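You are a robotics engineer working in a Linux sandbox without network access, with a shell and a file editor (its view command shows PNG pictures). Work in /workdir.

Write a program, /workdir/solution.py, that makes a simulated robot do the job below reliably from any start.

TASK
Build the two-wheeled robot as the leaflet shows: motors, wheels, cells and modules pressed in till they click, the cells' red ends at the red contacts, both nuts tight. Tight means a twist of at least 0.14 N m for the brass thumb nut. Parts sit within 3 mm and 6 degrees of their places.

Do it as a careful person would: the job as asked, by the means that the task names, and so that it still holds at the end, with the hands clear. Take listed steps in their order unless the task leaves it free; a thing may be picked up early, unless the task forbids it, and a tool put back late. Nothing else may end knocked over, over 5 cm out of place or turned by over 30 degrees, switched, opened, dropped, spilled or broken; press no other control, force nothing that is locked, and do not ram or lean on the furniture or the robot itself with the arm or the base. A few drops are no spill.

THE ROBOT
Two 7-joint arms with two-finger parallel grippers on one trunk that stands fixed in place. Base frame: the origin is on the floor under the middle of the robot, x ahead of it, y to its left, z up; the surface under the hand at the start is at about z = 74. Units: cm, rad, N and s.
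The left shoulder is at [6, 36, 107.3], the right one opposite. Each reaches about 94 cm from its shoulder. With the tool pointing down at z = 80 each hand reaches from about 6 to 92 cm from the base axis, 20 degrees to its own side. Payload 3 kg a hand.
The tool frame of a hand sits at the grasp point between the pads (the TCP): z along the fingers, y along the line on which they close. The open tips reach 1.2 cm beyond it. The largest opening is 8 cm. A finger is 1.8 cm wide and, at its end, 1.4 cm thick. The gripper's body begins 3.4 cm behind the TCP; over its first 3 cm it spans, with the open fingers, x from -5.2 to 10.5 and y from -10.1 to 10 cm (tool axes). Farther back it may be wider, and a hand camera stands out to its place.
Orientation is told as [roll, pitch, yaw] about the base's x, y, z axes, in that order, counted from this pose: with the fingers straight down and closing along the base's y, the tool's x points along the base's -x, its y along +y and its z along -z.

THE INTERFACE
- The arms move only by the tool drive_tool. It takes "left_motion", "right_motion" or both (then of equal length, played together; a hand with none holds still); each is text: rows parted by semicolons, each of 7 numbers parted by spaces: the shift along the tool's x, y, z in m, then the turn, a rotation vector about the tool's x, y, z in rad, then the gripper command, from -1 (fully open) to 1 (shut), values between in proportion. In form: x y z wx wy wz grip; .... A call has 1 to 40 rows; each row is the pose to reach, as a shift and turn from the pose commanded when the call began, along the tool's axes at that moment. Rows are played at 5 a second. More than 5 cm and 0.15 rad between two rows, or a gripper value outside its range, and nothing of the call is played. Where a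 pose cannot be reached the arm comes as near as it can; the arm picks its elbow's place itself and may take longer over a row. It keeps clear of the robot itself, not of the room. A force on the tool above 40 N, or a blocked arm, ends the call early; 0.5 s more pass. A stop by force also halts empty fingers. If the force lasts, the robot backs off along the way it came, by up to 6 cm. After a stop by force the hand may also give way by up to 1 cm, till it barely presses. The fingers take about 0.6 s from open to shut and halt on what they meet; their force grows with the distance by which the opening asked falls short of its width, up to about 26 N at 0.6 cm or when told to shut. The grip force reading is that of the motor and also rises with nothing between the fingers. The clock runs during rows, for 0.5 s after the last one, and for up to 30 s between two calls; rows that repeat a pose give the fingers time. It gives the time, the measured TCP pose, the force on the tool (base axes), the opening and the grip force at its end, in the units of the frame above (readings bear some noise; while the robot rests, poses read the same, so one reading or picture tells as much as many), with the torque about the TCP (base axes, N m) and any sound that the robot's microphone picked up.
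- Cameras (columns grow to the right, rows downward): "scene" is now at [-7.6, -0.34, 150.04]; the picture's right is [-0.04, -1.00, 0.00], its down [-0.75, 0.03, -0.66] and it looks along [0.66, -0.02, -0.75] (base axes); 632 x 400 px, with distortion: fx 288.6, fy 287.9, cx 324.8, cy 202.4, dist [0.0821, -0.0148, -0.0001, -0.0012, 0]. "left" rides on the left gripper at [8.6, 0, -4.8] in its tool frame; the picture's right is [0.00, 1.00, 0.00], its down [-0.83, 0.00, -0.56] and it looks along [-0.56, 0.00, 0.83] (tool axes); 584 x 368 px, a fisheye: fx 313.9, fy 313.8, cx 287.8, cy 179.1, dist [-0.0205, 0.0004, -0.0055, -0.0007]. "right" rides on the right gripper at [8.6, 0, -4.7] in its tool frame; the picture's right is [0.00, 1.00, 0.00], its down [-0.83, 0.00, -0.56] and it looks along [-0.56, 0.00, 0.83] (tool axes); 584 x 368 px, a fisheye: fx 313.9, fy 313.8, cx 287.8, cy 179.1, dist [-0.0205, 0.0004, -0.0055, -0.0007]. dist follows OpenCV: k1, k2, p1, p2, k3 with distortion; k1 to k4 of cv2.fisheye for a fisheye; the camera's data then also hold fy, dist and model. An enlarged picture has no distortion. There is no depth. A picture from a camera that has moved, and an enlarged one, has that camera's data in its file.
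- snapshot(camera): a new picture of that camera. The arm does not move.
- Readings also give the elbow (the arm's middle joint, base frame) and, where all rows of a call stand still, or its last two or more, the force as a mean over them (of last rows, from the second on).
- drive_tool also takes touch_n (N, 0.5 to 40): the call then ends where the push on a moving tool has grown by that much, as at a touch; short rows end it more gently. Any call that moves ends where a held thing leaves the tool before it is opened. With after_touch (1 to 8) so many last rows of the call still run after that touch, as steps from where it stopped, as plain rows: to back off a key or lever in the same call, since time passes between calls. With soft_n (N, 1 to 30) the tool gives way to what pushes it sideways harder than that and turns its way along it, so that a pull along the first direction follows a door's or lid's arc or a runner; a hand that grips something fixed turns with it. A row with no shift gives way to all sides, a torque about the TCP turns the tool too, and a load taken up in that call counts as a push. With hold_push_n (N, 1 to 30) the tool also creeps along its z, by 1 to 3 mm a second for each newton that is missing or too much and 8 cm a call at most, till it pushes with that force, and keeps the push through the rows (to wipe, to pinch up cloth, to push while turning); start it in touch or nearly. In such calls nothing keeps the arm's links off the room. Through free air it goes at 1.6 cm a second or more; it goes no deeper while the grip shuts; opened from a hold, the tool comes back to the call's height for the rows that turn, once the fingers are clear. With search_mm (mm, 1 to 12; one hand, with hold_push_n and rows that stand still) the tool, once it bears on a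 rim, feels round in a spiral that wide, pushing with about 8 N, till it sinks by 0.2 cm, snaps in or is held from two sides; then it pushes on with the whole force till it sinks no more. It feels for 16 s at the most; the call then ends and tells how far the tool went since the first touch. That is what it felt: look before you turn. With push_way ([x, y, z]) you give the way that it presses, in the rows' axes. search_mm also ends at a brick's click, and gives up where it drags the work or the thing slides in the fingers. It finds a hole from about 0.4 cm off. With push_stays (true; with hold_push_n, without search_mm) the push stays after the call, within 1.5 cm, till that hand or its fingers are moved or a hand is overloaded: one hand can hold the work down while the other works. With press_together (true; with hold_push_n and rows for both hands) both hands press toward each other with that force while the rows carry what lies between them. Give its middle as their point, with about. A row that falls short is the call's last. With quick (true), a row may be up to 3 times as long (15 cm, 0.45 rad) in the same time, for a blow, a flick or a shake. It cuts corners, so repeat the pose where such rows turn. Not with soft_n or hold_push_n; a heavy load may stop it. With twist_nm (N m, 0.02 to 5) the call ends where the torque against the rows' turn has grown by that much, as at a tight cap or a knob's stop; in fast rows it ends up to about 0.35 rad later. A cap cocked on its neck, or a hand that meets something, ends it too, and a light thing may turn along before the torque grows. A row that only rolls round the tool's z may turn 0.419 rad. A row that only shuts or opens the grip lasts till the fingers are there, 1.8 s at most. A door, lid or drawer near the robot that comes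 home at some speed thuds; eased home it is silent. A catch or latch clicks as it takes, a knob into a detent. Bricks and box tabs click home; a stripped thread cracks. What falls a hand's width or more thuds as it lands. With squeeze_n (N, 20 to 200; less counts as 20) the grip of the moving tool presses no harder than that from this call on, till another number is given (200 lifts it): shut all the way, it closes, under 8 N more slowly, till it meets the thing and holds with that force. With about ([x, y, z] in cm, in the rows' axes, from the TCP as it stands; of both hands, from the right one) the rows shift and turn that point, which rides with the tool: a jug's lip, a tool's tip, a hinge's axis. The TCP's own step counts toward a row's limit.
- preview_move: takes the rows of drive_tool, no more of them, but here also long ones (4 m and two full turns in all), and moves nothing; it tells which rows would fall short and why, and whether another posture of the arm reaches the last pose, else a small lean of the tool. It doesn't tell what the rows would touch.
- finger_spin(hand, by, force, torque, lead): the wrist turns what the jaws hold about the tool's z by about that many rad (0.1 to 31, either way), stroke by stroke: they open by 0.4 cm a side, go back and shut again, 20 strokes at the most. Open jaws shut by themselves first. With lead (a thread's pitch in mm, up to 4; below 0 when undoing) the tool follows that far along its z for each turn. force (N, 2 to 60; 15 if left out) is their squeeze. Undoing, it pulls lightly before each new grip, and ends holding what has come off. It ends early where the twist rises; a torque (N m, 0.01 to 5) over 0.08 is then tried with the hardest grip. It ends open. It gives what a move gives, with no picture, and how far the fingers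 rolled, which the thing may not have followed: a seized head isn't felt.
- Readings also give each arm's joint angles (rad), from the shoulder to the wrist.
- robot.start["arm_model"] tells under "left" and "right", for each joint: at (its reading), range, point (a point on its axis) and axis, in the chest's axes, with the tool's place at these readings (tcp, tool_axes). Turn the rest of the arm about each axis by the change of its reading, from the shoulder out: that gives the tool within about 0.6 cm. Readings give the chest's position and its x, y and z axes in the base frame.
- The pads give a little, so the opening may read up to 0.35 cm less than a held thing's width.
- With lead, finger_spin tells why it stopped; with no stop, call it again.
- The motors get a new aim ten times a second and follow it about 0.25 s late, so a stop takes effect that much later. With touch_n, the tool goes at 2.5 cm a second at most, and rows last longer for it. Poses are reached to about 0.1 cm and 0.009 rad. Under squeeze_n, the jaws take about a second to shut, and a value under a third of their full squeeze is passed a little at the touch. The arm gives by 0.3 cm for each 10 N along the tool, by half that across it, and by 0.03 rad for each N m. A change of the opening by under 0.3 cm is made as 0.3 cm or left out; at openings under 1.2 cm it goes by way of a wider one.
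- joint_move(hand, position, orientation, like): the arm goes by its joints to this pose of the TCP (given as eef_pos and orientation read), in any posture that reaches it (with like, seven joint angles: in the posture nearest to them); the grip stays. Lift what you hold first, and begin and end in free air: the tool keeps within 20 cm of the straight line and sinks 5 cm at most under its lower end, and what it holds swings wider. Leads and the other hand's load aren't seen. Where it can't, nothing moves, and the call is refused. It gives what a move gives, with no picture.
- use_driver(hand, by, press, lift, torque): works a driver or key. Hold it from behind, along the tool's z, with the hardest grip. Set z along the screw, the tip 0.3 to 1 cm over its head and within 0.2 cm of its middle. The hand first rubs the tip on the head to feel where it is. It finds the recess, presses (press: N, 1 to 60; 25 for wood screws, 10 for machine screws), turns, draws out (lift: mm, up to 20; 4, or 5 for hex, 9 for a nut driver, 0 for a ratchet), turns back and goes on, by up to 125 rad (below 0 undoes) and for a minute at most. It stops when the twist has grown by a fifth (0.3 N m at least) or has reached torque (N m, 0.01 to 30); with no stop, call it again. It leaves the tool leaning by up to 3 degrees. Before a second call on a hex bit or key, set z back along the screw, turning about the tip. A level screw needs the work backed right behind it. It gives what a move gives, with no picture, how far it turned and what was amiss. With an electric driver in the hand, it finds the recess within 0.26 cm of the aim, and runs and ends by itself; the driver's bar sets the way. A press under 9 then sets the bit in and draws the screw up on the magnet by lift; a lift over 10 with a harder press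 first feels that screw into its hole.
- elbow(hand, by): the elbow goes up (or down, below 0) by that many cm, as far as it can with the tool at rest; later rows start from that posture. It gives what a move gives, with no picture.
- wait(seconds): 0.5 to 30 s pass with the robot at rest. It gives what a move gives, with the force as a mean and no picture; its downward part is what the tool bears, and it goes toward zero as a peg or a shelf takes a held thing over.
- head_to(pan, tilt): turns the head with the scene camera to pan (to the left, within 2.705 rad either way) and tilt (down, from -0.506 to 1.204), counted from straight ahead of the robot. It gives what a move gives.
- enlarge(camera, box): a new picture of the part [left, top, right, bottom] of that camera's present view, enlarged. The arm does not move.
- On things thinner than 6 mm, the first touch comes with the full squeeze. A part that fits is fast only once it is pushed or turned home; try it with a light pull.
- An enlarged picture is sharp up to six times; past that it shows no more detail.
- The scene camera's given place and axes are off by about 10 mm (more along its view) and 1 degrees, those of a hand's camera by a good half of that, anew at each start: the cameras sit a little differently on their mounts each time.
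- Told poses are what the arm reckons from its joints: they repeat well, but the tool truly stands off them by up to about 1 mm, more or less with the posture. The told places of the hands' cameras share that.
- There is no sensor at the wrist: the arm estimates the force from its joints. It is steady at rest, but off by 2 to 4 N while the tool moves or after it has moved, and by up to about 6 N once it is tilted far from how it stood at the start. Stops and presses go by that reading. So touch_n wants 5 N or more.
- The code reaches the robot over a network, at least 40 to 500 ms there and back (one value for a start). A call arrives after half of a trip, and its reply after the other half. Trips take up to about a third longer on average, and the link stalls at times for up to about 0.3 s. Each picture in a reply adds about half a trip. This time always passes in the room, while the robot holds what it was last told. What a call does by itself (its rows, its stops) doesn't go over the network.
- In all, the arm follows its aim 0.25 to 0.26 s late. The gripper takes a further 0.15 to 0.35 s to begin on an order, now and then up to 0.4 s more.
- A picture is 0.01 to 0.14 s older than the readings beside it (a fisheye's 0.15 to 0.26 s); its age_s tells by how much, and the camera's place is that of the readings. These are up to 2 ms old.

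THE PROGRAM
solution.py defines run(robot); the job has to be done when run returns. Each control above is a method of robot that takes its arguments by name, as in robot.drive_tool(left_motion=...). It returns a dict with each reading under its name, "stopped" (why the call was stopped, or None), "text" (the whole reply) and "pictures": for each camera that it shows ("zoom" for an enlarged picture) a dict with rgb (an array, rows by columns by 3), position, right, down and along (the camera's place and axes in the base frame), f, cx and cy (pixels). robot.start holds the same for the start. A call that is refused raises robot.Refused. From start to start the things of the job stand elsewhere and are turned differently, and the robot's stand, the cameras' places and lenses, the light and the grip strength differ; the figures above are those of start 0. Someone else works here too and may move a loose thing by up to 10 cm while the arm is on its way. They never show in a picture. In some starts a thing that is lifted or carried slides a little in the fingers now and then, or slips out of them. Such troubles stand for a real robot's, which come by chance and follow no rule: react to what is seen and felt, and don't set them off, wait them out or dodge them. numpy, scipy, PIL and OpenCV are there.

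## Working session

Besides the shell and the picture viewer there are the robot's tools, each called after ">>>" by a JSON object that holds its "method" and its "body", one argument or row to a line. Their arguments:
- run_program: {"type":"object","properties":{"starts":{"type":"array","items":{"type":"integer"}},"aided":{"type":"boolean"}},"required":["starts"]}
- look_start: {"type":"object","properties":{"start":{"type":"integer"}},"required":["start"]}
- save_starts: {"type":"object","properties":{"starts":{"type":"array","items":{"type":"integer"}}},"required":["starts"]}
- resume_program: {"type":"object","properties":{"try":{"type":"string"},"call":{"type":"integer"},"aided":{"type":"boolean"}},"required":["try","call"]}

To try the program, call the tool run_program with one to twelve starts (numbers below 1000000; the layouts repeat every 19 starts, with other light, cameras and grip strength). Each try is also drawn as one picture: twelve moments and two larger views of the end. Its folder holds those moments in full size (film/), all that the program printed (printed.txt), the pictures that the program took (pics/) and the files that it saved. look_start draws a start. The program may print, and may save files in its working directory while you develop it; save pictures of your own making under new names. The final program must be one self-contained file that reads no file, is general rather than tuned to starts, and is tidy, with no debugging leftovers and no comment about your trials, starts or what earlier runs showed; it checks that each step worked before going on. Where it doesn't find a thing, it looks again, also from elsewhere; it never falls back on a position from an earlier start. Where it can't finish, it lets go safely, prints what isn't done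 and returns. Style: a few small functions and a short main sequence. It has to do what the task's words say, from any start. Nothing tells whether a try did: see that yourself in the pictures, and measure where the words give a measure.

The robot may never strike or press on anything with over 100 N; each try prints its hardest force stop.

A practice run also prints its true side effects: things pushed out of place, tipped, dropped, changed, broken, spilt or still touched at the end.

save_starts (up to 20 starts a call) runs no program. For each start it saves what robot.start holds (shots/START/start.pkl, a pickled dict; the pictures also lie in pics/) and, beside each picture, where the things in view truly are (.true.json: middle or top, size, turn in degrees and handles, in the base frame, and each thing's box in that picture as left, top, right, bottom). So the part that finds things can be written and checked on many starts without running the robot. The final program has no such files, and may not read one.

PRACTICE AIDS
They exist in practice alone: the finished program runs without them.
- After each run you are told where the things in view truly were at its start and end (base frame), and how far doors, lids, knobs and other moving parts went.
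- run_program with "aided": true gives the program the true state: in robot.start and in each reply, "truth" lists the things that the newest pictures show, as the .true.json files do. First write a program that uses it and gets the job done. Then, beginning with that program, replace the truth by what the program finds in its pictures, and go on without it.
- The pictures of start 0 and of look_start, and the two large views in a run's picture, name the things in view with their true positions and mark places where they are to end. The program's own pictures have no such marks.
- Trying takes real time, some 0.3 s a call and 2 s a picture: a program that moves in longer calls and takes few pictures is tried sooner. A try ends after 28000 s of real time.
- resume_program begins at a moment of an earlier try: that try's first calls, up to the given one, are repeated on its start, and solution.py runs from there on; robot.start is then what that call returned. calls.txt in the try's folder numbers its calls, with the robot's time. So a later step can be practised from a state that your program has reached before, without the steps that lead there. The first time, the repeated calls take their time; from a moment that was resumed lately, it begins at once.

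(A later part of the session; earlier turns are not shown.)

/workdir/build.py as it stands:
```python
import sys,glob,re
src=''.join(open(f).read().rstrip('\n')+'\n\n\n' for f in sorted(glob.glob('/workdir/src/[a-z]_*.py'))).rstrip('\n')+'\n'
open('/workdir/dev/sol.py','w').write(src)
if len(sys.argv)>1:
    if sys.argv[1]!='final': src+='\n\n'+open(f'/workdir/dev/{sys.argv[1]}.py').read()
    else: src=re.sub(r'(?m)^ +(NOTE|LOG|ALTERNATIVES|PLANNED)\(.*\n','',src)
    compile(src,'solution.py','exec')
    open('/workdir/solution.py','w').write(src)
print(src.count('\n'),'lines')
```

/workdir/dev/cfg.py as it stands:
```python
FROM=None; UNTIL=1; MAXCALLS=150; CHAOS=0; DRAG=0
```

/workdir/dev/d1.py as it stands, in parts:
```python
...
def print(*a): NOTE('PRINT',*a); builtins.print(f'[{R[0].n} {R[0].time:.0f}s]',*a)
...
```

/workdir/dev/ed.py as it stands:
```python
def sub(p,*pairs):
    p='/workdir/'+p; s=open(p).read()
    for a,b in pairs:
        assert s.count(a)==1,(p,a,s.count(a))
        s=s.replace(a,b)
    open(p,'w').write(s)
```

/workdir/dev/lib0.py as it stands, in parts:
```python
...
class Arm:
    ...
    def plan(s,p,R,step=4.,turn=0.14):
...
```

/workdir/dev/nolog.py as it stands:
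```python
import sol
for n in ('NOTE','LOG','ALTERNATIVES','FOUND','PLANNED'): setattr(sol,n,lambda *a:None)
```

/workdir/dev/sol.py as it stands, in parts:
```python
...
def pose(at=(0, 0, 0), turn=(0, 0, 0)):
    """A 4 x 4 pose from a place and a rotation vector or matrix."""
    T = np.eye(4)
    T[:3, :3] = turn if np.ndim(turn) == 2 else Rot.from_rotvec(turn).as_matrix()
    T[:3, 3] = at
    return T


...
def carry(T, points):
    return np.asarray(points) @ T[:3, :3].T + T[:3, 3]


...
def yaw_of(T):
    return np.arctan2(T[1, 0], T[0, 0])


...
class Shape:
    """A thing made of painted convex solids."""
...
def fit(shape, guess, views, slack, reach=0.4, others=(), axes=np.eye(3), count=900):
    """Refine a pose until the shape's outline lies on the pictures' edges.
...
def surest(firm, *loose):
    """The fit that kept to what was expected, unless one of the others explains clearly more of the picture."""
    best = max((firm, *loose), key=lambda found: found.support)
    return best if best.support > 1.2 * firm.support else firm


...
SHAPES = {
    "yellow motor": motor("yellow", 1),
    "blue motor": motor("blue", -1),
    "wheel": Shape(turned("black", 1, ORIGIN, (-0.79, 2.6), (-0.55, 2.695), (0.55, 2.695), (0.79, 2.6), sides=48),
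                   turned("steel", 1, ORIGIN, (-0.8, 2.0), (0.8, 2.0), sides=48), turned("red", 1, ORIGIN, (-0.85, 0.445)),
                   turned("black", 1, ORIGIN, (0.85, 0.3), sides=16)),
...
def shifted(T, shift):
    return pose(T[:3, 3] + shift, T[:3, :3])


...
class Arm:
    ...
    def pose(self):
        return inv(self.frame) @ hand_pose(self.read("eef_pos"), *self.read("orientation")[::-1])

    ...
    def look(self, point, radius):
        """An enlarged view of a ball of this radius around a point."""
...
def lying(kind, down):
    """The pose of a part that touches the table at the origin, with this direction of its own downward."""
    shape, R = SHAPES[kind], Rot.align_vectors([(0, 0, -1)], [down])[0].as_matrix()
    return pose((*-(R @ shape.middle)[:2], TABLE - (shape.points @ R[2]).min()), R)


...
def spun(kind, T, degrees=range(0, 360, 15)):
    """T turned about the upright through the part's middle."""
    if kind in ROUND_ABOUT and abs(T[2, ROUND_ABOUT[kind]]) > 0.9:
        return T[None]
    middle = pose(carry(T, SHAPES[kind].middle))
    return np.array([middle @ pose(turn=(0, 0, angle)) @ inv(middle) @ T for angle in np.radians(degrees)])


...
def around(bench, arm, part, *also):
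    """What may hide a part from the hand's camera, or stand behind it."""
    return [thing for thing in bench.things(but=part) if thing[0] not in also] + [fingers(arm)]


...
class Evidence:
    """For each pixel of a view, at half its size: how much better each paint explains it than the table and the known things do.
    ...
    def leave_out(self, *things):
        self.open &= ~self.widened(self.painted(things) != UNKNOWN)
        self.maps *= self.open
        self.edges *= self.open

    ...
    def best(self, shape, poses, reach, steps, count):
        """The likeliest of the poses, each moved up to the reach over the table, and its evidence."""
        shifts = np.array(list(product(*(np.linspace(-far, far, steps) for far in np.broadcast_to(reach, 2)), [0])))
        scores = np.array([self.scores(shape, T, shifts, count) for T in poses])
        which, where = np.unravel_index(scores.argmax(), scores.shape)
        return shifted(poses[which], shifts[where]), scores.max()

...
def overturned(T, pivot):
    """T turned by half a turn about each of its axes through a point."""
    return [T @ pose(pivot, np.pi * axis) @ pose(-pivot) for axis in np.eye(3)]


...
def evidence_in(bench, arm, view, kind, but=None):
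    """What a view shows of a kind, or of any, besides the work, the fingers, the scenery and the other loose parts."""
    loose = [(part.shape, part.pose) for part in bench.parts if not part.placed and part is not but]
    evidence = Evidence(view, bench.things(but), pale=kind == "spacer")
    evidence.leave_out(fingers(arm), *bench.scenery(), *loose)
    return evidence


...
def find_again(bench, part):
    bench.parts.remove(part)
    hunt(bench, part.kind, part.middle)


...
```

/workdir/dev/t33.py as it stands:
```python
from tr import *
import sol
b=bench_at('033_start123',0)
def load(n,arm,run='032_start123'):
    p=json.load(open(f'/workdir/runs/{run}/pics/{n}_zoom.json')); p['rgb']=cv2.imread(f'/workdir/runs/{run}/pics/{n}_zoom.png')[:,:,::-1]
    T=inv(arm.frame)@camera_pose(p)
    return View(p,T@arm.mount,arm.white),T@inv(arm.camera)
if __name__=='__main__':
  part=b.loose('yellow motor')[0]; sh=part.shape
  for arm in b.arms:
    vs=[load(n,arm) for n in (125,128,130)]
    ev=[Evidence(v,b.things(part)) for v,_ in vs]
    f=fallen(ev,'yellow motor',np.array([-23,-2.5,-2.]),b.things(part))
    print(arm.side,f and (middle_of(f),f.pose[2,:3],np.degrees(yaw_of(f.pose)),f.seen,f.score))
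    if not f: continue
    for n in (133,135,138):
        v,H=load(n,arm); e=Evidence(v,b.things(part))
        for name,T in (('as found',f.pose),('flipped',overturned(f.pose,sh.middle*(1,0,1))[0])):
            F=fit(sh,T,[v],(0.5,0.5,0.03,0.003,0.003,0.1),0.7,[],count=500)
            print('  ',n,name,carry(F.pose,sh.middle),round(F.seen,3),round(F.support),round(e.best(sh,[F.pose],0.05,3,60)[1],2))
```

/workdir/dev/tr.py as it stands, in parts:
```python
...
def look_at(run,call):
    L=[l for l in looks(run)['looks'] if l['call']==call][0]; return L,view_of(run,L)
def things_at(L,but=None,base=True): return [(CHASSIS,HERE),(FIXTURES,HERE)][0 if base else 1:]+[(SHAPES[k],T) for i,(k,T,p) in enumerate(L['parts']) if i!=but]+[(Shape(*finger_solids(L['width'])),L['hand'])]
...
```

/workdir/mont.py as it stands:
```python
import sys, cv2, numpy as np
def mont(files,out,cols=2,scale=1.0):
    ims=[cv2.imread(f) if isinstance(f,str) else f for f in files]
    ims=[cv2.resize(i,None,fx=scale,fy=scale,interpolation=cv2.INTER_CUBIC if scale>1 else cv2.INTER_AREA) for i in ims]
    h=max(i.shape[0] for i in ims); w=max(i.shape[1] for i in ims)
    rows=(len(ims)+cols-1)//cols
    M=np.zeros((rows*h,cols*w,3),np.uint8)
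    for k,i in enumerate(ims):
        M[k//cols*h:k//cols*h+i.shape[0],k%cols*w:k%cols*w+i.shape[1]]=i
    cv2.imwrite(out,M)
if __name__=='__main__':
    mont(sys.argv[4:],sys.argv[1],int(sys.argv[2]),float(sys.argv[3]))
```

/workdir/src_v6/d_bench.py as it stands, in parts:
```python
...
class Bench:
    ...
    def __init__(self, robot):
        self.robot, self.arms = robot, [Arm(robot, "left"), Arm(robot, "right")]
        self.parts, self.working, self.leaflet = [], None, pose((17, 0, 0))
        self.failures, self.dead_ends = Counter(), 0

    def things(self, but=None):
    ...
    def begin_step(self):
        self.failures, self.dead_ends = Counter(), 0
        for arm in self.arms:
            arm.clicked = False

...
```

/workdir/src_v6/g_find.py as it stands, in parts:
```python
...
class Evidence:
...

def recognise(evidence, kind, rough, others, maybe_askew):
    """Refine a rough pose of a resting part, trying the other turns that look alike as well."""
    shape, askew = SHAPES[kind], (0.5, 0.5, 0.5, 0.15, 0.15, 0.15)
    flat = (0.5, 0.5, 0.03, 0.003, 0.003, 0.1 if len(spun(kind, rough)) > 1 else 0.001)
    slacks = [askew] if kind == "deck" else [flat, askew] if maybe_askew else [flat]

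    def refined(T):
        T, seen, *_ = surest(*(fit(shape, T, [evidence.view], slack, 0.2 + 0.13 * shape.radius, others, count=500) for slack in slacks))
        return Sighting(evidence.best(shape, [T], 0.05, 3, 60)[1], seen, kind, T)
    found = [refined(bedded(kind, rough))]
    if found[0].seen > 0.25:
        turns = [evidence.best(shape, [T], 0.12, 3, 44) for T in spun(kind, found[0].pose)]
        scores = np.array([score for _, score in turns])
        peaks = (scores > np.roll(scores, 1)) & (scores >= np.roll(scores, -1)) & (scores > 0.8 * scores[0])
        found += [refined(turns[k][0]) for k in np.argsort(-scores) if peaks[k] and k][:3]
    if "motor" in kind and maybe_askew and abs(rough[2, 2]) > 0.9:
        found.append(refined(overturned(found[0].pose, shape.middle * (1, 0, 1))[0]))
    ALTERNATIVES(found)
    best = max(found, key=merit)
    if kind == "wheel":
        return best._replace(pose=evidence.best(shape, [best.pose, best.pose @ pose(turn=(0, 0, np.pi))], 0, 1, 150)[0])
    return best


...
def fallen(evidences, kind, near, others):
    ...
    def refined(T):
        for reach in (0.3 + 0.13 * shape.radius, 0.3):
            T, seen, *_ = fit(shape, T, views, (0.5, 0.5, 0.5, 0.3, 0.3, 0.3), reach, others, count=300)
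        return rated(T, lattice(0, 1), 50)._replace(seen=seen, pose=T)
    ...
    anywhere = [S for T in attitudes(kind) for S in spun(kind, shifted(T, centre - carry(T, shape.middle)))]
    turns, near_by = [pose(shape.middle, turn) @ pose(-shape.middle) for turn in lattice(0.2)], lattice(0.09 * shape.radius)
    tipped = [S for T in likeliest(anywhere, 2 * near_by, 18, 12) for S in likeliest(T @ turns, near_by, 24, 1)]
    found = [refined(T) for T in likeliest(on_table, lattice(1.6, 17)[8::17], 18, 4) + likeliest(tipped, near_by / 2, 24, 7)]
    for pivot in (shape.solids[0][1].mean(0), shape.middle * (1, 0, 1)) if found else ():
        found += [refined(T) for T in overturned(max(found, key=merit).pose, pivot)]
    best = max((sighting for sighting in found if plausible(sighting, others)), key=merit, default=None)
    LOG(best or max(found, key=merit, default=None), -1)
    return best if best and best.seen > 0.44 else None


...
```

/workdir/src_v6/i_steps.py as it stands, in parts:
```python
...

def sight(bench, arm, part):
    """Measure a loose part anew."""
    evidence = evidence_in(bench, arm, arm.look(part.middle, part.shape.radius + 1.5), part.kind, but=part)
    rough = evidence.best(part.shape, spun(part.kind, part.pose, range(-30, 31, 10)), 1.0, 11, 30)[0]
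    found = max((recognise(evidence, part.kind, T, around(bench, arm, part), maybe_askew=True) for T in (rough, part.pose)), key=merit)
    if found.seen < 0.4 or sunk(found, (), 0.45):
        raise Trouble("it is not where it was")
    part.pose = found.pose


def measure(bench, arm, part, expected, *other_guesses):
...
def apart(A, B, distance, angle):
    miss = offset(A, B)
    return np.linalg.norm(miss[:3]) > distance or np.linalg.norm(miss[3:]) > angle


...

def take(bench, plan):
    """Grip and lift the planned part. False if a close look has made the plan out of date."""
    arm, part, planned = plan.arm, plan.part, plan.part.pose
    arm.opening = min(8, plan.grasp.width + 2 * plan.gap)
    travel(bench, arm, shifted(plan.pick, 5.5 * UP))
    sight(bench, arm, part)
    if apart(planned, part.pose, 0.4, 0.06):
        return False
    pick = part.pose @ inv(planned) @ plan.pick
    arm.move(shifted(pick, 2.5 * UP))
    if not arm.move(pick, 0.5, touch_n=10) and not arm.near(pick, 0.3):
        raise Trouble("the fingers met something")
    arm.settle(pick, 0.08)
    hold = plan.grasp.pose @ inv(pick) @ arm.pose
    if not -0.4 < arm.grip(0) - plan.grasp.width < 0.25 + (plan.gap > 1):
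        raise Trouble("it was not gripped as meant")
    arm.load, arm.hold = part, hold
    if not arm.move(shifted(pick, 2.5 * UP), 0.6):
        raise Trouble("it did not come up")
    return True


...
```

```bash
cd /workdir/dev; awk '($5==-1&&$6==0)||($5==1&&$6==180)' /tmp/msights.txt | tr '\n' ';'; echo; grep -h "FALLEN.*motor" ../runs/0[23]*/log.txt | sed -E 's/.*up \[(.*)\] yaw.*tilt ([0-9]+).*/\1 \2/' | awk '{z=$3; if (z>0.9) s=1; else if (z<-0.9) s=-1; else s=0; print s,$4}' | sort | uniq -c
```

```text
022_start7 59 yellow motor -1 0 0.7;022_start7 73 yellow motor -1 0 0.8;022_start7 89 yellow motor -1 0 0.9;022_start7 101 yellow motor -1 0 0.8;022_start7 114 yellow motor -1 0 0.8;022_start7 127 yellow motor -1 0 0.8;022_start7 143 yellow motor -1 0 0.8;022_start7 156 yellow motor -1 0 0.9;022_start7 172 yellow motor -1 0 0.8;022_start7 188 yellow motor -1 0 0.8;022_start7 200 yellow motor -1 0 0.8;022_start7 215 yellow motor -1 0 0.8;022_start7 231 yellow motor -1 0 0.8;026_start1 161 blue motor 1 180 1.1;026_start1 163 blue motor 1 180 0.6;
     22 -1 180
      1 -1 20
      4 0 0
      7 0 180
      5 0 20
     26 0 87
     24 0 90
     18 1 0
     23 1 blue
```

```bash
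cd /workdir/dev; cat > t36.py <<'E'
from tr import *
from t33 import load,b
rows=[l.split() for l in open('/tmp/msights.txt')]; out=[]
def measures(v,e,sh,T,others):
    F=max((surest(*(fit(sh,S,[v],sl,0.2+0.13*sh.radius,others,count=500) for sl in ((0.5,0.5,0.03,0.003,0.003,0.1),(0.5,0.5,0.5,0.15,0.15,0.15)))) for S in (T,overturned(T,sh.middle*(1,0,1))[0])),key=lambda F:F.support)
    P=F.pose if F.pose[2,2]*T[2,2]>0 else overturned(F.pose,sh.middle*(1,0,1))[0]
    shaft=Shape(sh.solids[-1]); body=Shape(*sh.solids[:-1]); res=[]
    for S in (P,overturned(P,sh.middle*(1,0,1))[0]):
        A=fit(sh,S,[v],(0.01,)*3+(0.001,)*3,0.1,others,count=900)
        B=fit(shaft,S,[v],(0.03,)*3+(0.001,)*3,0.1,others+[(body,S)],count=100)
        k=np.linalg.norm(v.eye-S[:3,3])/v.f
        res.append((A.support*k,A.seen,B.support*k,B.seen,e.best(sh,[S],0,1,150)[1]))
    return np.array(res)
for r in rows:
    run,call,kind,tilt,dist=r[0],int(r[1]),r[2]+' motor',int(r[5]),float(r[6])
    if tilt==90 or dist>1.6: continue
    L,v=look_at(run,call); i=int(np.argmin([np.linalg.norm(carry(p[1],SHAPES[p[0]].middle)-L['point']) for p in L['parts']])); T=L['parts'][i][1]; sh=SHAPES[kind]
    others=things_at(L,but=i); e=Evidence(v,others[:-1]); e.leave_out(others[-1])
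    res=measures(v,e,sh,T,others)
    if (T[2,2]>0)!=(tilt==0): res=res[::-1]
    out.append((run,call,tilt,res))
arm=b.arms[1]; sh=SHAPES['yellow motor']
T=lying('yellow motor',np.array((0,0,1.))); T=spun('yellow motor',shifted(T,(-23.01,-2.91,0)),[13.7-np.degrees(yaw_of(T))])[0]
for n in (133,135,138):
    v,H=load(n,arm); out.append(('123',n,180,measures(v,Evidence(v),sh,T,[])))
pickle.dump(out,open('/tmp/ms2.pkl','wb'))
R=np.array([o[3][0]-o[3][1] for o in out])
print(len(R),'wrong',(R<0).sum(0),'min',R.min(0),'5%',np.percentile(R,5,0),'median',np.median(R,0))
for o,r in zip(out,R):
    if r[:4].min()<0 or o[0]=='123': print(o[:3],r,o[3][:,2:4].ravel())
E
time python t36.py | tail -25
```

```text
143 wrong [20  7  1  1 51] min [-0.876 -0.023 -0.328 -0.096 -4.895] 5% [-0.445  0.02   0.416  0.461 -2.29 ] median [3.532 0.081 1.916 0.607 0.306]
('026_start0', 96, 180) [-0.224  0.08   1.948  0.649  0.159] [2.039 0.676 0.091 0.027]
('026_start0', 132, 180) [-0.876  0.041  1.409  0.488 -0.027] [1.487 0.511 0.077 0.023]
('026_start0', 174, 180) [-0.346  0.067  1.65   0.546  0.706] [1.936 0.631 0.286 0.085]
('026_start0', 209, 180) [-0.055  0.085  1.648  0.564  0.492] [1.76  0.597 0.112 0.032]
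('026_start0', 243, 180) [-0.687  0.061  1.448  0.506  0.17 ] [1.544 0.534 0.096 0.028]
('026_start0', 282, 180) [-0.58   0.055  1.256  0.441  0.135] [1.402 0.485 0.146 0.044]
('026_start0', 317, 180) [-0.101  0.078  1.603  0.548  0.138] [1.688 0.573 0.085 0.025]
('026_start0', 361, 180) [-0.201  0.072  1.85   0.607  0.551] [2.062 0.67  0.211 0.063]
('026_start0', 397, 180) [-0.247  0.071  1.532  0.51   0.08 ] [1.614 0.534 0.082 0.024]
('026_start1', 161, 180) [-0.446 -0.    -0.328 -0.096  0.056] [0.057 0.02  0.386 0.117]
('026_start11', 356, 180) [-0.169  0.083  1.668  0.579  0.66 ] [2.14  0.695 0.473 0.116]
('026_start11', 396, 180) [-0.542  0.081  1.243  0.448  0.585] [1.772 0.578 0.53  0.131]
('026_start11', 434, 180) [-0.741  0.065  1.671  0.599  0.575] [1.892 0.662 0.221 0.063]
('026_start11', 472, 180) [-0.433 -0.018  1.798  0.542 -4.548] [1.798 0.542 0.    0.   ]
('026_start12', 164, 180) [-0.309  0.079  2.122  0.696  0.473] [2.221 0.725 0.099 0.029]
('026_start12', 202, 180) [-0.128 -0.017  1.751  0.526 -3.725] [1.751 0.526 0.    0.   ]
('026_start12', 309, 180) [ 0.195 -0.014  1.733  0.541 -3.907] [1.733 0.541 0.    0.   ]
('026_start12', 364, 180) [-0.561  0.073  1.746  0.61   0.664] [1.844 0.639 0.098 0.029]
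('029_start113', 74, 0) [ 1.388 -0.023  0.719  0.162 -0.231] [0.796 0.194 0.077 0.032]
('123', 133, 180) [-0.188 -0.015  2.004  0.6   -4.895] [2.004 0.6   0.    0.   ]
('123', 135, 180) [-0.581  0.061  1.417  0.475 -0.391] [1.839 0.605 0.422 0.129]
('123', 138, 180) [-0.078 -0.021  1.987  0.583 -4.277] [1.987 0.583 0.    0.   ]
real	2m36.122s
user	3m3.486s
sys	0m0.991s
```

```bash
cd /workdir/dev; cat > e.py <<'E'
from ed import sub
sub('src/g_find.py',('''    if "motor" in kind and maybe_askew and abs(rough[2, 2]) > 0.9:
        found.append(refined(overturned(found[0].pose, shape.middle * (1, 0, 1))[0]))
''',''),
('''def recognise(evidence, kind, rough, others, maybe_askew):''','''def right_way_up(sighting, views, others):
    """A motor looks alike either way up but for its shaft: it is overturned if that shows clearly better on the other side."""
    if "motor" not in sighting.kind:
        return sighting
    shape = SHAPES[sighting.kind]
    body, shaft = Shape(*shape.solids[:-1]), Shape(shape.solids[-1])
    poses = sighting.pose, overturned(sighting.pose, shape.middle * (1, 0, 1))[0]
    here, there = (fit(shaft, T, views, np.repeat((0.03, 0.001), 3), 0.1, [*others, (body, T)], count=100).seen for T in poses)
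    return sighting._replace(pose=poses[1]) if there > here + 0.2 else sighting


def recognise(evidence, kind, rough, others, maybe_askew):'''),
('''    return best if best and best.seen > 0.44 else None''','''    return right_way_up(best, views, others) if best and best.seen > 0.44 else None'''))
sub('src/i_steps.py',('''    evidence = evidence_in(bench, arm, arm.look(part.middle, part.shape.radius + 1.5), part.kind, but=part)
    rough = evidence.best(part.shape, spun(part.kind, part.pose, range(-30, 31, 10)), 1.0, 11, 30)[0]
    found = max((recognise(evidence, part.kind, T, around(bench, arm, part), maybe_askew=True) for T in (rough, part.pose)), key=merit)
''','''    view, others = arm.look(part.middle, part.shape.radius + 1.5), around(bench, arm, part)
    evidence = evidence_in(bench, arm, view, part.kind, but=part)
    rough = evidence.best(part.shape, spun(part.kind, part.pose, range(-30, 31, 10)), 1.0, 11, 30)[0]
    found = max((recognise(evidence, part.kind, T, others, maybe_askew=True) for T in (rough, part.pose)), key=merit)
'''),
('''    part.pose = found.pose

''','''    part.pose = right_way_up(found, [view], others).pose

'''),
('''def take(bench, plan):''','''def borne_out(bench, plan):
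    """Whether a close look shows the part as planned. If such looks keep upsetting the plans, a view from three sides decides."""
    planned = plan.part.pose
    if bench.revisions < 3:
        sight(bench, plan.arm, plan.part)
    bench.revisions = bench.revisions + 1 if apart(planned, plan.part.pose, 0.4, 0.06) else 0
    if bench.revisions == 3:
        find_again(bench, plan.part)
    return not bench.revisions


def take(bench, plan):'''),
('''    sight(bench, arm, part)
    if apart(planned, part.pose, 0.4, 0.06):
        return False
''','''    if not borne_out(bench, plan):
        return False
'''))
sub('src/d_bench.py',('''        self.parts, self.working, self.leaflet = [], None, pose((17, 0, 0))
        self.failures, self.dead_ends = Counter(), 0
''','''        self.parts, self.working, self.leaflet = [], None, pose((17, 0, 0))
        self.begin_step()
'''),('''        self.failures, self.dead_ends = Counter(), 0
        for arm''','''        self.failures, self.dead_ends, self.revisions = Counter(), 0, 0
        for arm'''))
E
python e.py; cd ..; python build.py; cd runs/032_start132; awk '$1>=430 && $1<=520' calls.txt | awk '{printf "%s:%d:%s ", $1,$2,substr($4,1,3)}'; echo; ls pics | grep png | sort -n | tail -44 | tr '\n' ' '; cat printed.txt
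```

```text
1846 lines
430:1169:enl 431:1173:dri 432:1175:dri 433:1176:dri 434:1178:dri 435:1181:dri 436:1181:enl 437:1185:dri 438:1186:dri 439:1187:dri 440:1188:dri 441:1189:dri 442:1189:enl 443:1192:dri 444:1193:dri 445:1194:dri 446:1195:dri 447:1195:enl 448:1198:dri 449:1199:dri 450:1200:dri 451:1201:dri 452:1204:dri 453:1215:dri 454:1217:dri 455:1220:dri 456:1220:enl 457:1223:dri 458:1226:dri 459:1226:enl 460:1229:dri 461:1231:dri 462:1232:dri 463:1234:dri 464:1239:dri 465:1239:enl 466:1243:dri 467:1243:enl 468:1247:dri 469:1247:enl 470:1252:dri 471:1252:enl 472:1272:dri 473:1273:enl 474:1277:dri 475:1278:dri 476:1279:dri 477:1280:dri 478:1281:dri 479:1282:dri 480:1284:dri 481:1286:dri 482:1289:dri 483:1289:enl 484:1293:dri 485:1293:enl 486:1297:dri 487:1298:dri 488:1298:dri 489:1299:dri 490:1302:dri 491:1305:dri 492:1306:dri 493:1308:dri 494:1314:dri 495:1314:enl 496:1317:dri 497:1319:dri 498:1320:dri 499:1322:dri 500:1324:dri 501:1329:dri 502:1329:enl 503:1332:dri 504:1334:dri 505:1336:dri 506:1337:dri 507:1342:dri 508:1342:enl 509:1346:dri 510:1346:enl 511:1349:dri 512:1350:enl 513:1355:dri 514:1355:enl 515:1377:dri 516:1383:dri 517:1383:enl 518:1385:dri 519:1387:dri 520:1388:dri 
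336_zoom.png 343_zoom.png 378_zoom.png 381_zoom.png 388_zoom.png 393_zoom.png 431_zoom.png 435_zoom.png 445_zoom.png 451_zoom.png 461_zoom.png 468_zoom.png 471_zoom.png 484_zoom.png 490_zoom.png 496_zoom.png 501_zoom.png 511_zoom.png 514_zoom.png 520_zoom.png 522_zoom.png 524_zoom.png 526_zoom.png 528_zoom.png 539_zoom.png 541_zoom.png 551_zoom.png 558_zoom.png 564_zoom.png 566_zoom.png 569_zoom.png 571_zoom.png 574_zoom.png 583_zoom.png 591_zoom.png 594_zoom.png 596_zoom.png 598_zoom.png 600_zoom.png 606_zoom.png 612_zoom.png 624_zoom.png 631_zoom.png 635_zoom.png cell: it is not where it was
buzzer: it has missed its seat
```

```bash
cd /workdir/runs/032_start132/pics; python /workdir/mont.py /workdir/m.png 3 0.8 471_zoom.png 484_zoom.png 490_zoom.png 496_zoom.png 501_zoom.png 511_zoom.png 514_zoom.png 528_zoom.png 539_zoom.png
```

```text
(no output)
```

View /workdir/m.png

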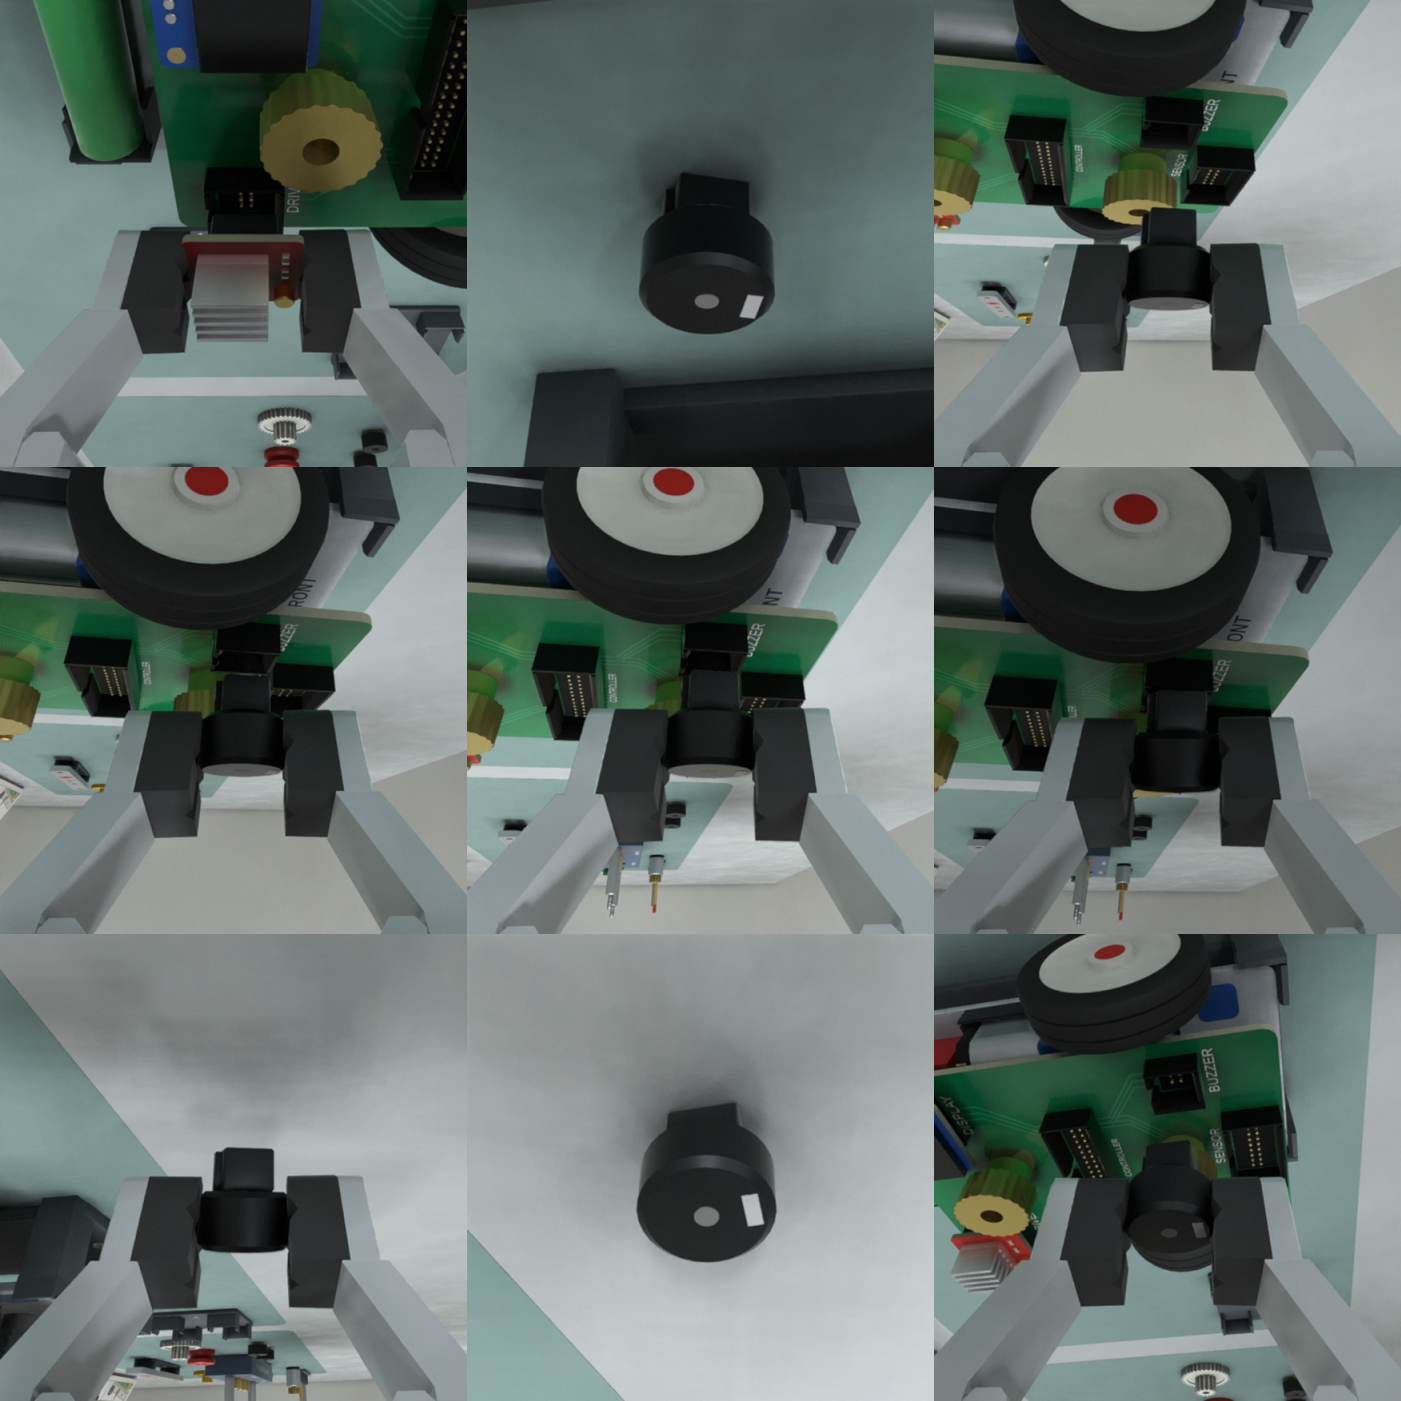

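```bash
cd /workdir; echo "FROM=None; UNTIL=2; MAXCALLS=600; CHAOS=1; DRAG=0" > dev/cfg.py; python build.py d1; cd dev; cat > t37.py <<'E'
from tr import *
from t33 import load,b
arm=b.arms[1]; k='yellow motor'; sh=SHAPES[k]
T=lying(k,np.array((0,0,1.))); T=spun(k,shifted(T,(-23.01,-2.91,0)),[13.7-np.degrees(yaw_of(T))])[0]
for n in (133,135):
    v,H=load(n,arm); e=Evidence(v)
    for S in (T,overturned(T,sh.middle*(1,0,1))[0]):
        f=recognise(e,k,S,[],True); print(n,round(S[2,2]),round(right_way_up(f,[v],[]).pose[2,2]))
E
python t37.py
```

```text
1961 lines
133 -1 -1
133 1 -1
135 -1 -1
135 1 -1
```

>>> {"method": "run_program", "body": {
  "starts": [0,1,7,11,12,123],
  "aided": true
}}

```text
start 0: the program ran to its end; ended at 621 s after 283 calls; force stops 0; side effects: none; picture: runs/034_start0/film.png
truly, at the start (base frame, cm): tall spacer middle [81.4, 1.0, 75.4], turned 143.0 degrees; tall spacer middle [52.0, 11.6, 75.4], turned -16.0 degrees; carrier deck middle [77.7, -19.6, 75.5], turned -90.0 degrees; yellow drive motor middle [56.1, 17.9, 75.1], turned -102.0 degrees; drive wheel middle [71.5, 19.0, 77.0], turned 90.0 degrees; blue drive motor middle [47.5, -0.9, 75.1], turned -11.0 degrees; drive wheel middle [71.5, -11.0, 77.0], turned 90.0 degrees; long battery cell middle [46.4, 24.1, 74.9], turned -146.0 degrees; long battery cell middle [78.1, 35.3, 74.9], turned 161.0 degrees; brass thumb nut middle [75.6, 25.7, 74.8], turned -127.0 degrees; brass thumb nut middle [84.7, 35.8, 74.8], turned 134.0 degrees; buzzer module middle [64.5, -10.5, 74.9], turned -103.0 degrees; main controller module middle [50.8, -21.5, 74.6], turned 14.0 degrees; motor driver module middle [58.3, -24.6, 75.0], turned -61.0 degrees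; screen module middle [63.9, -21.7, 74.6], turned -90.0 degrees; distance sensor middle [79.7, -10.7, 74.8], turned -103.0 degrees
truly, at the end (base frame, cm): tall spacer middle [81.4, 1.0, 75.4], turned 143.0 degrees; tall spacer middle [41.7, 13.4, 74.7], turned 13.0 degrees; carrier deck middle [77.7, -19.6, 75.5], turned -90.0 degrees; yellow drive motor middle [64.6, 7.4, 78.2], turned -89.0 degrees; drive wheel middle [71.5, 19.0, 77.0], turned 90.0 degrees; blue drive motor middle [64.6, 0.6, 78.2], turned -90.0 degrees; drive wheel middle [71.5, -11.0, 77.0], turned 90.0 degrees; long battery cell middle [46.4, 24.1, 74.9], turned -146.0 degrees; long battery cell middle [78.1, 35.3, 74.9], turned 161.0 degrees; brass thumb nut middle [75.6, 25.7, 74.8], turned -127.0 degrees; brass thumb nut middle [84.7, 35.8, 74.8], turned 134.0 degrees; buzzer module middle [64.5, -10.5, 74.9], turned -103.0 degrees; main controller module middle [50.8, -21.5, 74.6], turned 14.0 degrees; motor driver module middle [58.3, -24.6, 75.0], turned -61.0 degrees; screen module middle [63.9, -21.7, 74.6], turned -90.0 degrees; distance sensor middle [79.7, -10.7, 74.8], turned -103.0 degrees
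[60 128s] yellow motor: dropped on purpose
[116 246s] blue motor: dropped on purpose
[181 389s] blue motor: it is not found
[279 611s] Stopped: until. Not done: wheel, wheel, cell, cell, spacer, spacer, deck, nut, nut, screen, driver, buzzer, sensor, controller.

start 1: the program ran to its end; ended at 420 s after 160 calls; force stops 0; side effects: none; picture: runs/034_start1/film.png
truly, at the start (base frame, cm): tall spacer middle [42.9, 23.2, 75.4], turned 43.0 degrees; tall spacer middle [76.2, 0.3, 75.4], turned -68.0 degrees; carrier deck middle [70.5, -26.8, 75.7], turned -84.0 degrees; yellow drive motor middle [49.3, 12.1, 75.1], turned 50.0 degrees; drive wheel middle [66.5, 14.0, 77.0], turned 90.0 degrees; blue drive motor middle [40.3, -7.0, 75.1], turned 69.0 degrees; drive wheel middle [66.5, -16.0, 77.0], turned 90.0 degrees; long battery cell middle [39.9, 11.9, 74.9], turned 2.0 degrees; long battery cell middle [57.3, 23.5, 75.2], turned -90.0 degrees; brass thumb nut middle [73.5, 8.8, 74.8], turned -177.0 degrees; brass thumb nut middle [61.6, 26.1, 74.8], turned -156.0 degrees; buzzer module middle [77.9, -4.5, 74.9], turned -45.0 degrees; main controller module middle [60.3, -41.3, 74.6], turned 28.0 degrees; motor driver module middle [51.5, -32.4, 75.0], turned -118.0 degrees; screen module middle [47.4, -8.7, 74.6], turned 104.0 degrees; distance sensor middle [58.7, 15.0, 74.8], turned -29.0 degrees
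truly, at the end (base frame, cm): tall spacer middle [42.9, 23.2, 75.4], turned 43.0 degrees; tall spacer middle [76.2, 0.3, 75.4], turned -68.0 degrees; carrier deck middle [70.5, -26.8, 75.7], turned -84.0 degrees; yellow drive motor middle [59.5, 0.5, 78.5], turned 90.0 degrees; drive wheel middle [66.5, 14.0, 77.0], turned 90.0 degrees; blue drive motor middle [40.3, -7.0, 75.1], turned 69.0 degrees; drive wheel middle [66.5, -16.0, 77.0], turned 90.0 degrees; long battery cell middle [39.9, 11.9, 74.9], turned 2.0 degrees; long battery cell middle [57.3, 23.5, 75.2], turned -90.0 degrees; brass thumb nut middle [73.5, 8.8, 74.8], turned -177.0 degrees; brass thumb nut middle [61.6, 26.1, 74.8], turned -156.0 degrees; buzzer module middle [77.9, -4.5, 74.9], turned -45.0 degrees; main controller module middle [60.3, -41.3, 74.6], turned 28.0 degrees; motor driver module middle [51.5, -32.4, 75.0], turned -118.0 degrees; screen module middle [47.4, -8.7, 74.6], turned 104.0 degrees; distance sensor middle [58.7, 15.0, 74.8], turned -29.0 degrees
[57 127s] yellow motor: dropped on purpose
[74 163s] yellow motor: it leaves no hand room to take it
[101 237s] yellow motor: it leaves no hand room to take it
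[129 318s] yellow motor: it leaves no hand room to take it
[157 400s] Stopped: the yellow motor leaves no hand room to take it. Not done: yellow motor, blue motor, wheel, wheel, cell, cell, spacer, spacer, deck, nut, nut, screen, driver, buzzer, sensor, controller.

start 7: the program ran to its end; ended at 327 s after 142 calls; force stops 0; side effects: none; picture: runs/034_start7/film.png
truly, at the start (base frame, cm): tall spacer middle [75.2, 5.6, 75.4], turned 24.0 degrees; tall spacer middle [79.1, 5.1, 75.4], turned -58.0 degrees; carrier deck middle [70.2, -26.1, 75.7], turned -106.0 degrees; yellow drive motor middle [44.5, 3.2, 75.1], turned 108.0 degrees; drive wheel middle [66.5, 14.0, 77.0], turned 90.0 degrees; blue drive motor middle [54.6, -10.5, 75.1], turned -23.0 degrees; drive wheel middle [66.5, -16.0, 77.0], turned 90.0 degrees; long battery cell middle [52.7, 23.5, 75.2], turned -90.0 degrees; long battery cell middle [69.9, 31.8, 74.9], turned -149.0 degrees; brass thumb nut middle [72.2, 17.8, 74.8], turned 26.0 degrees; brass thumb nut middle [84.7, 26.7, 74.8], turned 85.0 degrees; buzzer module middle [68.3, -10.3, 74.9], turned 52.0 degrees; main controller module middle [51.6, -20.0, 74.6], turned -68.0 degrees; motor driver module middle [58.8, -29.2, 75.0], turned -14.0 degrees; screen module middle [49.3, -12.2, 74.6], turned -109.0 degrees; distance sensor middle [53.4, -31.0, 74.8], turned -172.0 degrees
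truly, at the end (base frame, cm): tall spacer middle [75.2, 5.6, 75.4], turned 24.0 degrees; tall spacer middle [79.1, 5.1, 75.4], turned -58.0 degrees; carrier deck middle [70.2, -26.1, 75.7], turned -106.0 degrees; yellow drive motor middle [59.6, 2.4, 78.2], turned -90.0 degrees; drive wheel middle [66.5, 14.0, 77.0], turned 90.0 degrees; blue drive motor middle [59.6, -4.4, 78.2], turned -90.0 degrees; drive wheel middle [66.5, -16.0, 77.0], turned 90.0 degrees; long battery cell middle [52.7, 23.5, 75.2], turned -90.0 degrees; long battery cell middle [69.9, 31.8, 74.9], turned -149.0 degrees; brass thumb nut middle [72.2, 17.8, 74.8], turned 26.0 degrees; brass thumb nut middle [84.7, 26.7, 74.8], turned 85.0 degrees; buzzer module middle [68.3, -10.3, 74.9], turned 52.0 degrees; main controller module middle [51.6, -20.0, 74.6], turned -68.0 degrees; motor driver module middle [58.8, -29.2, 75.0], turned -14.0 degrees; screen module middle [49.3, -12.2, 74.6], turned -109.0 degrees; distance sensor middle [53.4, -31.0, 74.8], turned -172.0 degrees
[62 145s] yellow motor: dropped on purpose
[107 248s] blue motor: dropped on purpose
[139 320s] Stopped: until. Not done: wheel, wheel, cell, cell, spacer, spacer, deck, nut, nut, screen, driver, buzzer, sensor, controller.

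start 11: the program ran to its end; ended at 442 s after 205 calls; force stops 0; side effects: none; picture: runs/034_start11/film.png
truly, at the start (base frame, cm): tall spacer middle [76.7, 29.4, 75.4], turned -33.0 degrees; tall spacer middle [42.3, 9.3, 75.4], turned -169.0 degrees; carrier deck middle [70.7, -26.7, 75.7], turned -88.0 degrees; yellow drive motor middle [52.4, 11.1, 75.1], turned 165.0 degrees; drive wheel middle [66.5, 14.0, 77.0], turned 90.0 degrees; blue drive motor middle [47.8, -0.5, 75.1], turned 147.0 degrees; drive wheel middle [66.5, -16.0, 77.0], turned 90.0 degrees; long battery cell middle [39.6, 17.6, 74.9], turned 18.0 degrees; long battery cell middle [45.1, 33.5, 74.9], turned 152.0 degrees; brass thumb nut middle [82.2, 24.7, 74.8], turned 108.0 degrees; brass thumb nut middle [68.7, 29.5, 74.8], turned -12.0 degrees; buzzer module middle [65.2, 6.3, 74.9], turned -168.0 degrees; main controller module middle [50.4, -27.5, 74.6], turned 19.0 degrees; motor driver module middle [51.2, -15.5, 75.0], turned 120.0 degrees; screen module middle [60.0, -17.3, 74.6], turned 32.0 degrees; distance sensor middle [30.3, -24.6, 74.8], turned 110.0 degrees
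truly, at the end (base frame, cm): tall spacer middle [76.7, 29.4, 75.4], turned -33.0 degrees; tall spacer middle [42.3, 9.3, 75.4], turned -169.0 degrees; carrier deck middle [70.7, -26.7, 75.7], turned -88.0 degrees; yellow drive motor middle [59.6, 2.4, 78.2], turned -90.0 degrees; drive wheel middle [66.5, 14.0, 77.0], turned 90.0 degrees; blue drive motor middle [59.6, -4.4, 78.2], turned -90.0 degrees; drive wheel middle [66.5, -16.0, 77.0], turned 90.0 degrees; long battery cell middle [39.6, 17.6, 74.9], turned 18.0 degrees; long battery cell middle [45.1, 33.5, 74.9], turned 152.0 degrees; brass thumb nut middle [82.2, 24.7, 74.8], turned 108.0 degrees; brass thumb nut middle [68.7, 29.5, 74.8], turned -12.0 degrees; buzzer module middle [65.2, 6.3, 74.9], turned -168.0 degrees; main controller module middle [50.4, -27.5, 74.6], turned 19.0 degrees; motor driver module middle [51.2, -15.5, 75.0], turned 120.0 degrees; screen module middle [60.0, -17.3, 74.6], turned 32.0 degrees; distance sensor middle [30.3, -24.6, 74.8], turned 110.0 degrees
[61 126s] yellow motor: dropped on purpose
[101 208s] blue motor: dropped on purpose
[139 307s] blue motor: it slipped out of the fingers
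[201 430s] Stopped: until. Not done: wheel, wheel, cell, cell, spacer, spacer, deck, nut, nut, screen, driver, buzzer, sensor, controller.

start 12: the program ran to its end; ended at 839 s after 332 calls; force stops 0; side effects: none; picture: runs/034_start12/film.png
truly, at the start (base frame, cm): tall spacer middle [51.4, 14.2, 75.4], turned 180.0 degrees; tall spacer middle [71.6, 2.6, 75.4], turned 166.0 degrees; carrier deck middle [75.0, -33.7, 75.7], turned -84.0 degrees; yellow drive motor middle [49.0, -7.7, 75.1], turned -163.0 degrees; drive wheel middle [71.5, 9.0, 77.0], turned 90.0 degrees; blue drive motor middle [53.4, -24.1, 75.1], turned 123.0 degrees; drive wheel middle [71.5, -21.0, 77.0], turned 90.0 degrees; long battery cell middle [46.0, 21.0, 74.9], turned 22.0 degrees; long battery cell middle [64.3, 10.1, 74.9], turned -131.0 degrees; brass thumb nut middle [82.3, 9.2, 74.8], turned -40.0 degrees; brass thumb nut middle [74.5, 15.4, 74.8], turned -113.0 degrees; buzzer module middle [83.1, -8.3, 74.9], turned -21.0 degrees; main controller module middle [41.6, -36.1, 74.6], turned -30.0 degrees; motor driver module middle [62.4, -35.4, 75.0], turned 10.0 degrees; screen module middle [73.3, -14.3, 74.6], turned -83.0 degrees; distance sensor middle [61.0, -16.7, 74.8], turned 147.0 degrees
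truly, at the end (base frame, cm): tall spacer middle [51.4, 14.2, 75.4], turned 180.0 degrees; tall spacer middle [71.6, 2.6, 75.4], turned 166.0 degrees; carrier deck middle [75.0, -33.7, 75.7], turned -84.0 degrees; yellow drive motor middle [64.6, -2.6, 78.2], turned -90.0 degrees; drive wheel middle [71.5, 9.0, 77.0], turned 90.0 degrees; blue drive motor middle [64.6, -9.4, 78.2], turned -90.0 degrees; drive wheel middle [71.5, -21.0, 77.0], turned 90.0 degrees; long battery cell middle [46.0, 21.0, 74.9], turned 22.0 degrees; long battery cell middle [64.3, 10.1, 74.9], turned -131.0 degrees; brass thumb nut middle [82.3, 9.2, 74.8], turned -40.0 degrees; brass thumb nut middle [74.5, 15.4, 74.8], turned -113.0 degrees; buzzer module middle [83.1, -8.3, 74.9], turned -21.0 degrees; main controller module middle [41.6, -36.1, 74.6], turned -30.0 degrees; motor driver module middle [62.4, -35.4, 75.0], turned 10.0 degrees; screen module middle [73.3, -14.3, 74.6], turned -83.0 degrees; distance sensor middle [61.0, -16.7, 74.8], turned 147.0 degrees
[58 120s] yellow motor: dropped on purpose
[116 246s] blue motor: dropped on purpose
[133 300s] blue motor: it was not gripped as meant
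[156 365s] blue motor: it leaves no hand room to take it
[184 436s] blue motor: it leaves no hand room to take it
[212 511s] blue motor: it leaves no hand room to take it
[328 828s] Stopped: until. Not done: wheel, wheel, cell, cell, spacer, spacer, deck, nut, nut, screen, driver, buzzer, sensor, controller.

start 123: the program ran to its end; ended at 320 s after 152 calls; force stops 0; side effects: none; picture: runs/034_start123/film.png
truly, at the start (base frame, cm): tall spacer middle [79.9, 24.5, 75.4], turned 50.0 degrees; tall spacer middle [72.9, 14.0, 75.4], turned 19.0 degrees; carrier deck middle [80.0, -31.5, 75.7], turned -90.0 degrees; yellow drive motor middle [65.1, 8.2, 75.1], turned -178.0 degrees; drive wheel middle [76.5, 9.0, 77.0], turned 90.0 degrees; blue drive motor middle [66.4, -17.5, 75.1], turned -25.0 degrees; drive wheel middle [76.5, -21.0, 77.0], turned 90.0 degrees; long battery cell middle [44.7, 7.0, 74.9], turned 109.0 degrees; long battery cell middle [67.3, 18.5, 75.2], turned -90.0 degrees; brass thumb nut middle [79.1, 2.5, 74.8], turned -145.0 degrees; brass thumb nut middle [78.1, 14.7, 74.8], turned 77.0 degrees; buzzer module middle [82.3, -15.7, 74.9], turned -119.0 degrees; main controller module middle [66.6, -28.5, 74.6], turned 67.0 degrees; motor driver module middle [75.2, -40.4, 75.0], turned -26.0 degrees; screen module middle [59.4, -28.0, 74.6], turned -14.0 degrees; distance sensor middle [52.7, -35.2, 74.8], turned 128.0 degrees
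truly, at the end (base frame, cm): tall spacer middle [79.9, 24.5, 75.4], turned 50.0 degrees; tall spacer middle [72.9, 14.0, 75.4], turned 19.0 degrees; carrier deck middle [80.0, -31.5, 75.7], turned -90.0 degrees; yellow drive motor middle [69.6, -2.6, 78.2], turned -90.0 degrees; drive wheel middle [76.5, 9.0, 77.0], turned 90.0 degrees; blue drive motor middle [69.6, -9.4, 78.2], turned -90.0 degrees; drive wheel middle [76.5, -21.0, 77.0], turned 90.0 degrees; long battery cell middle [44.7, 7.0, 74.9], turned 109.0 degrees; long battery cell middle [67.3, 18.5, 75.2], turned -90.0 degrees; brass thumb nut middle [79.1, 2.5, 74.8], turned -145.0 degrees; brass thumb nut middle [78.1, 14.7, 74.8], turned 77.0 degrees; buzzer module middle [82.3, -15.7, 74.9], turned -119.0 degrees; main controller module middle [66.6, -28.5, 74.6], turned 67.0 degrees; motor driver module middle [75.2, -40.4, 75.0], turned -26.0 degrees; screen module middle [59.4, -28.0, 74.6], turned -14.0 degrees; distance sensor middle [52.7, -35.2, 74.8], turned 128.0 degrees
[57 127s] yellow motor: dropped on purpose
[100 219s] blue motor: it slipped out of the fingers
[149 313s] Stopped: until. Not done: wheel, wheel, cell, cell, spacer, spacer, deck, nut, nut, screen, driver, buzzer, sensor, controller.
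```

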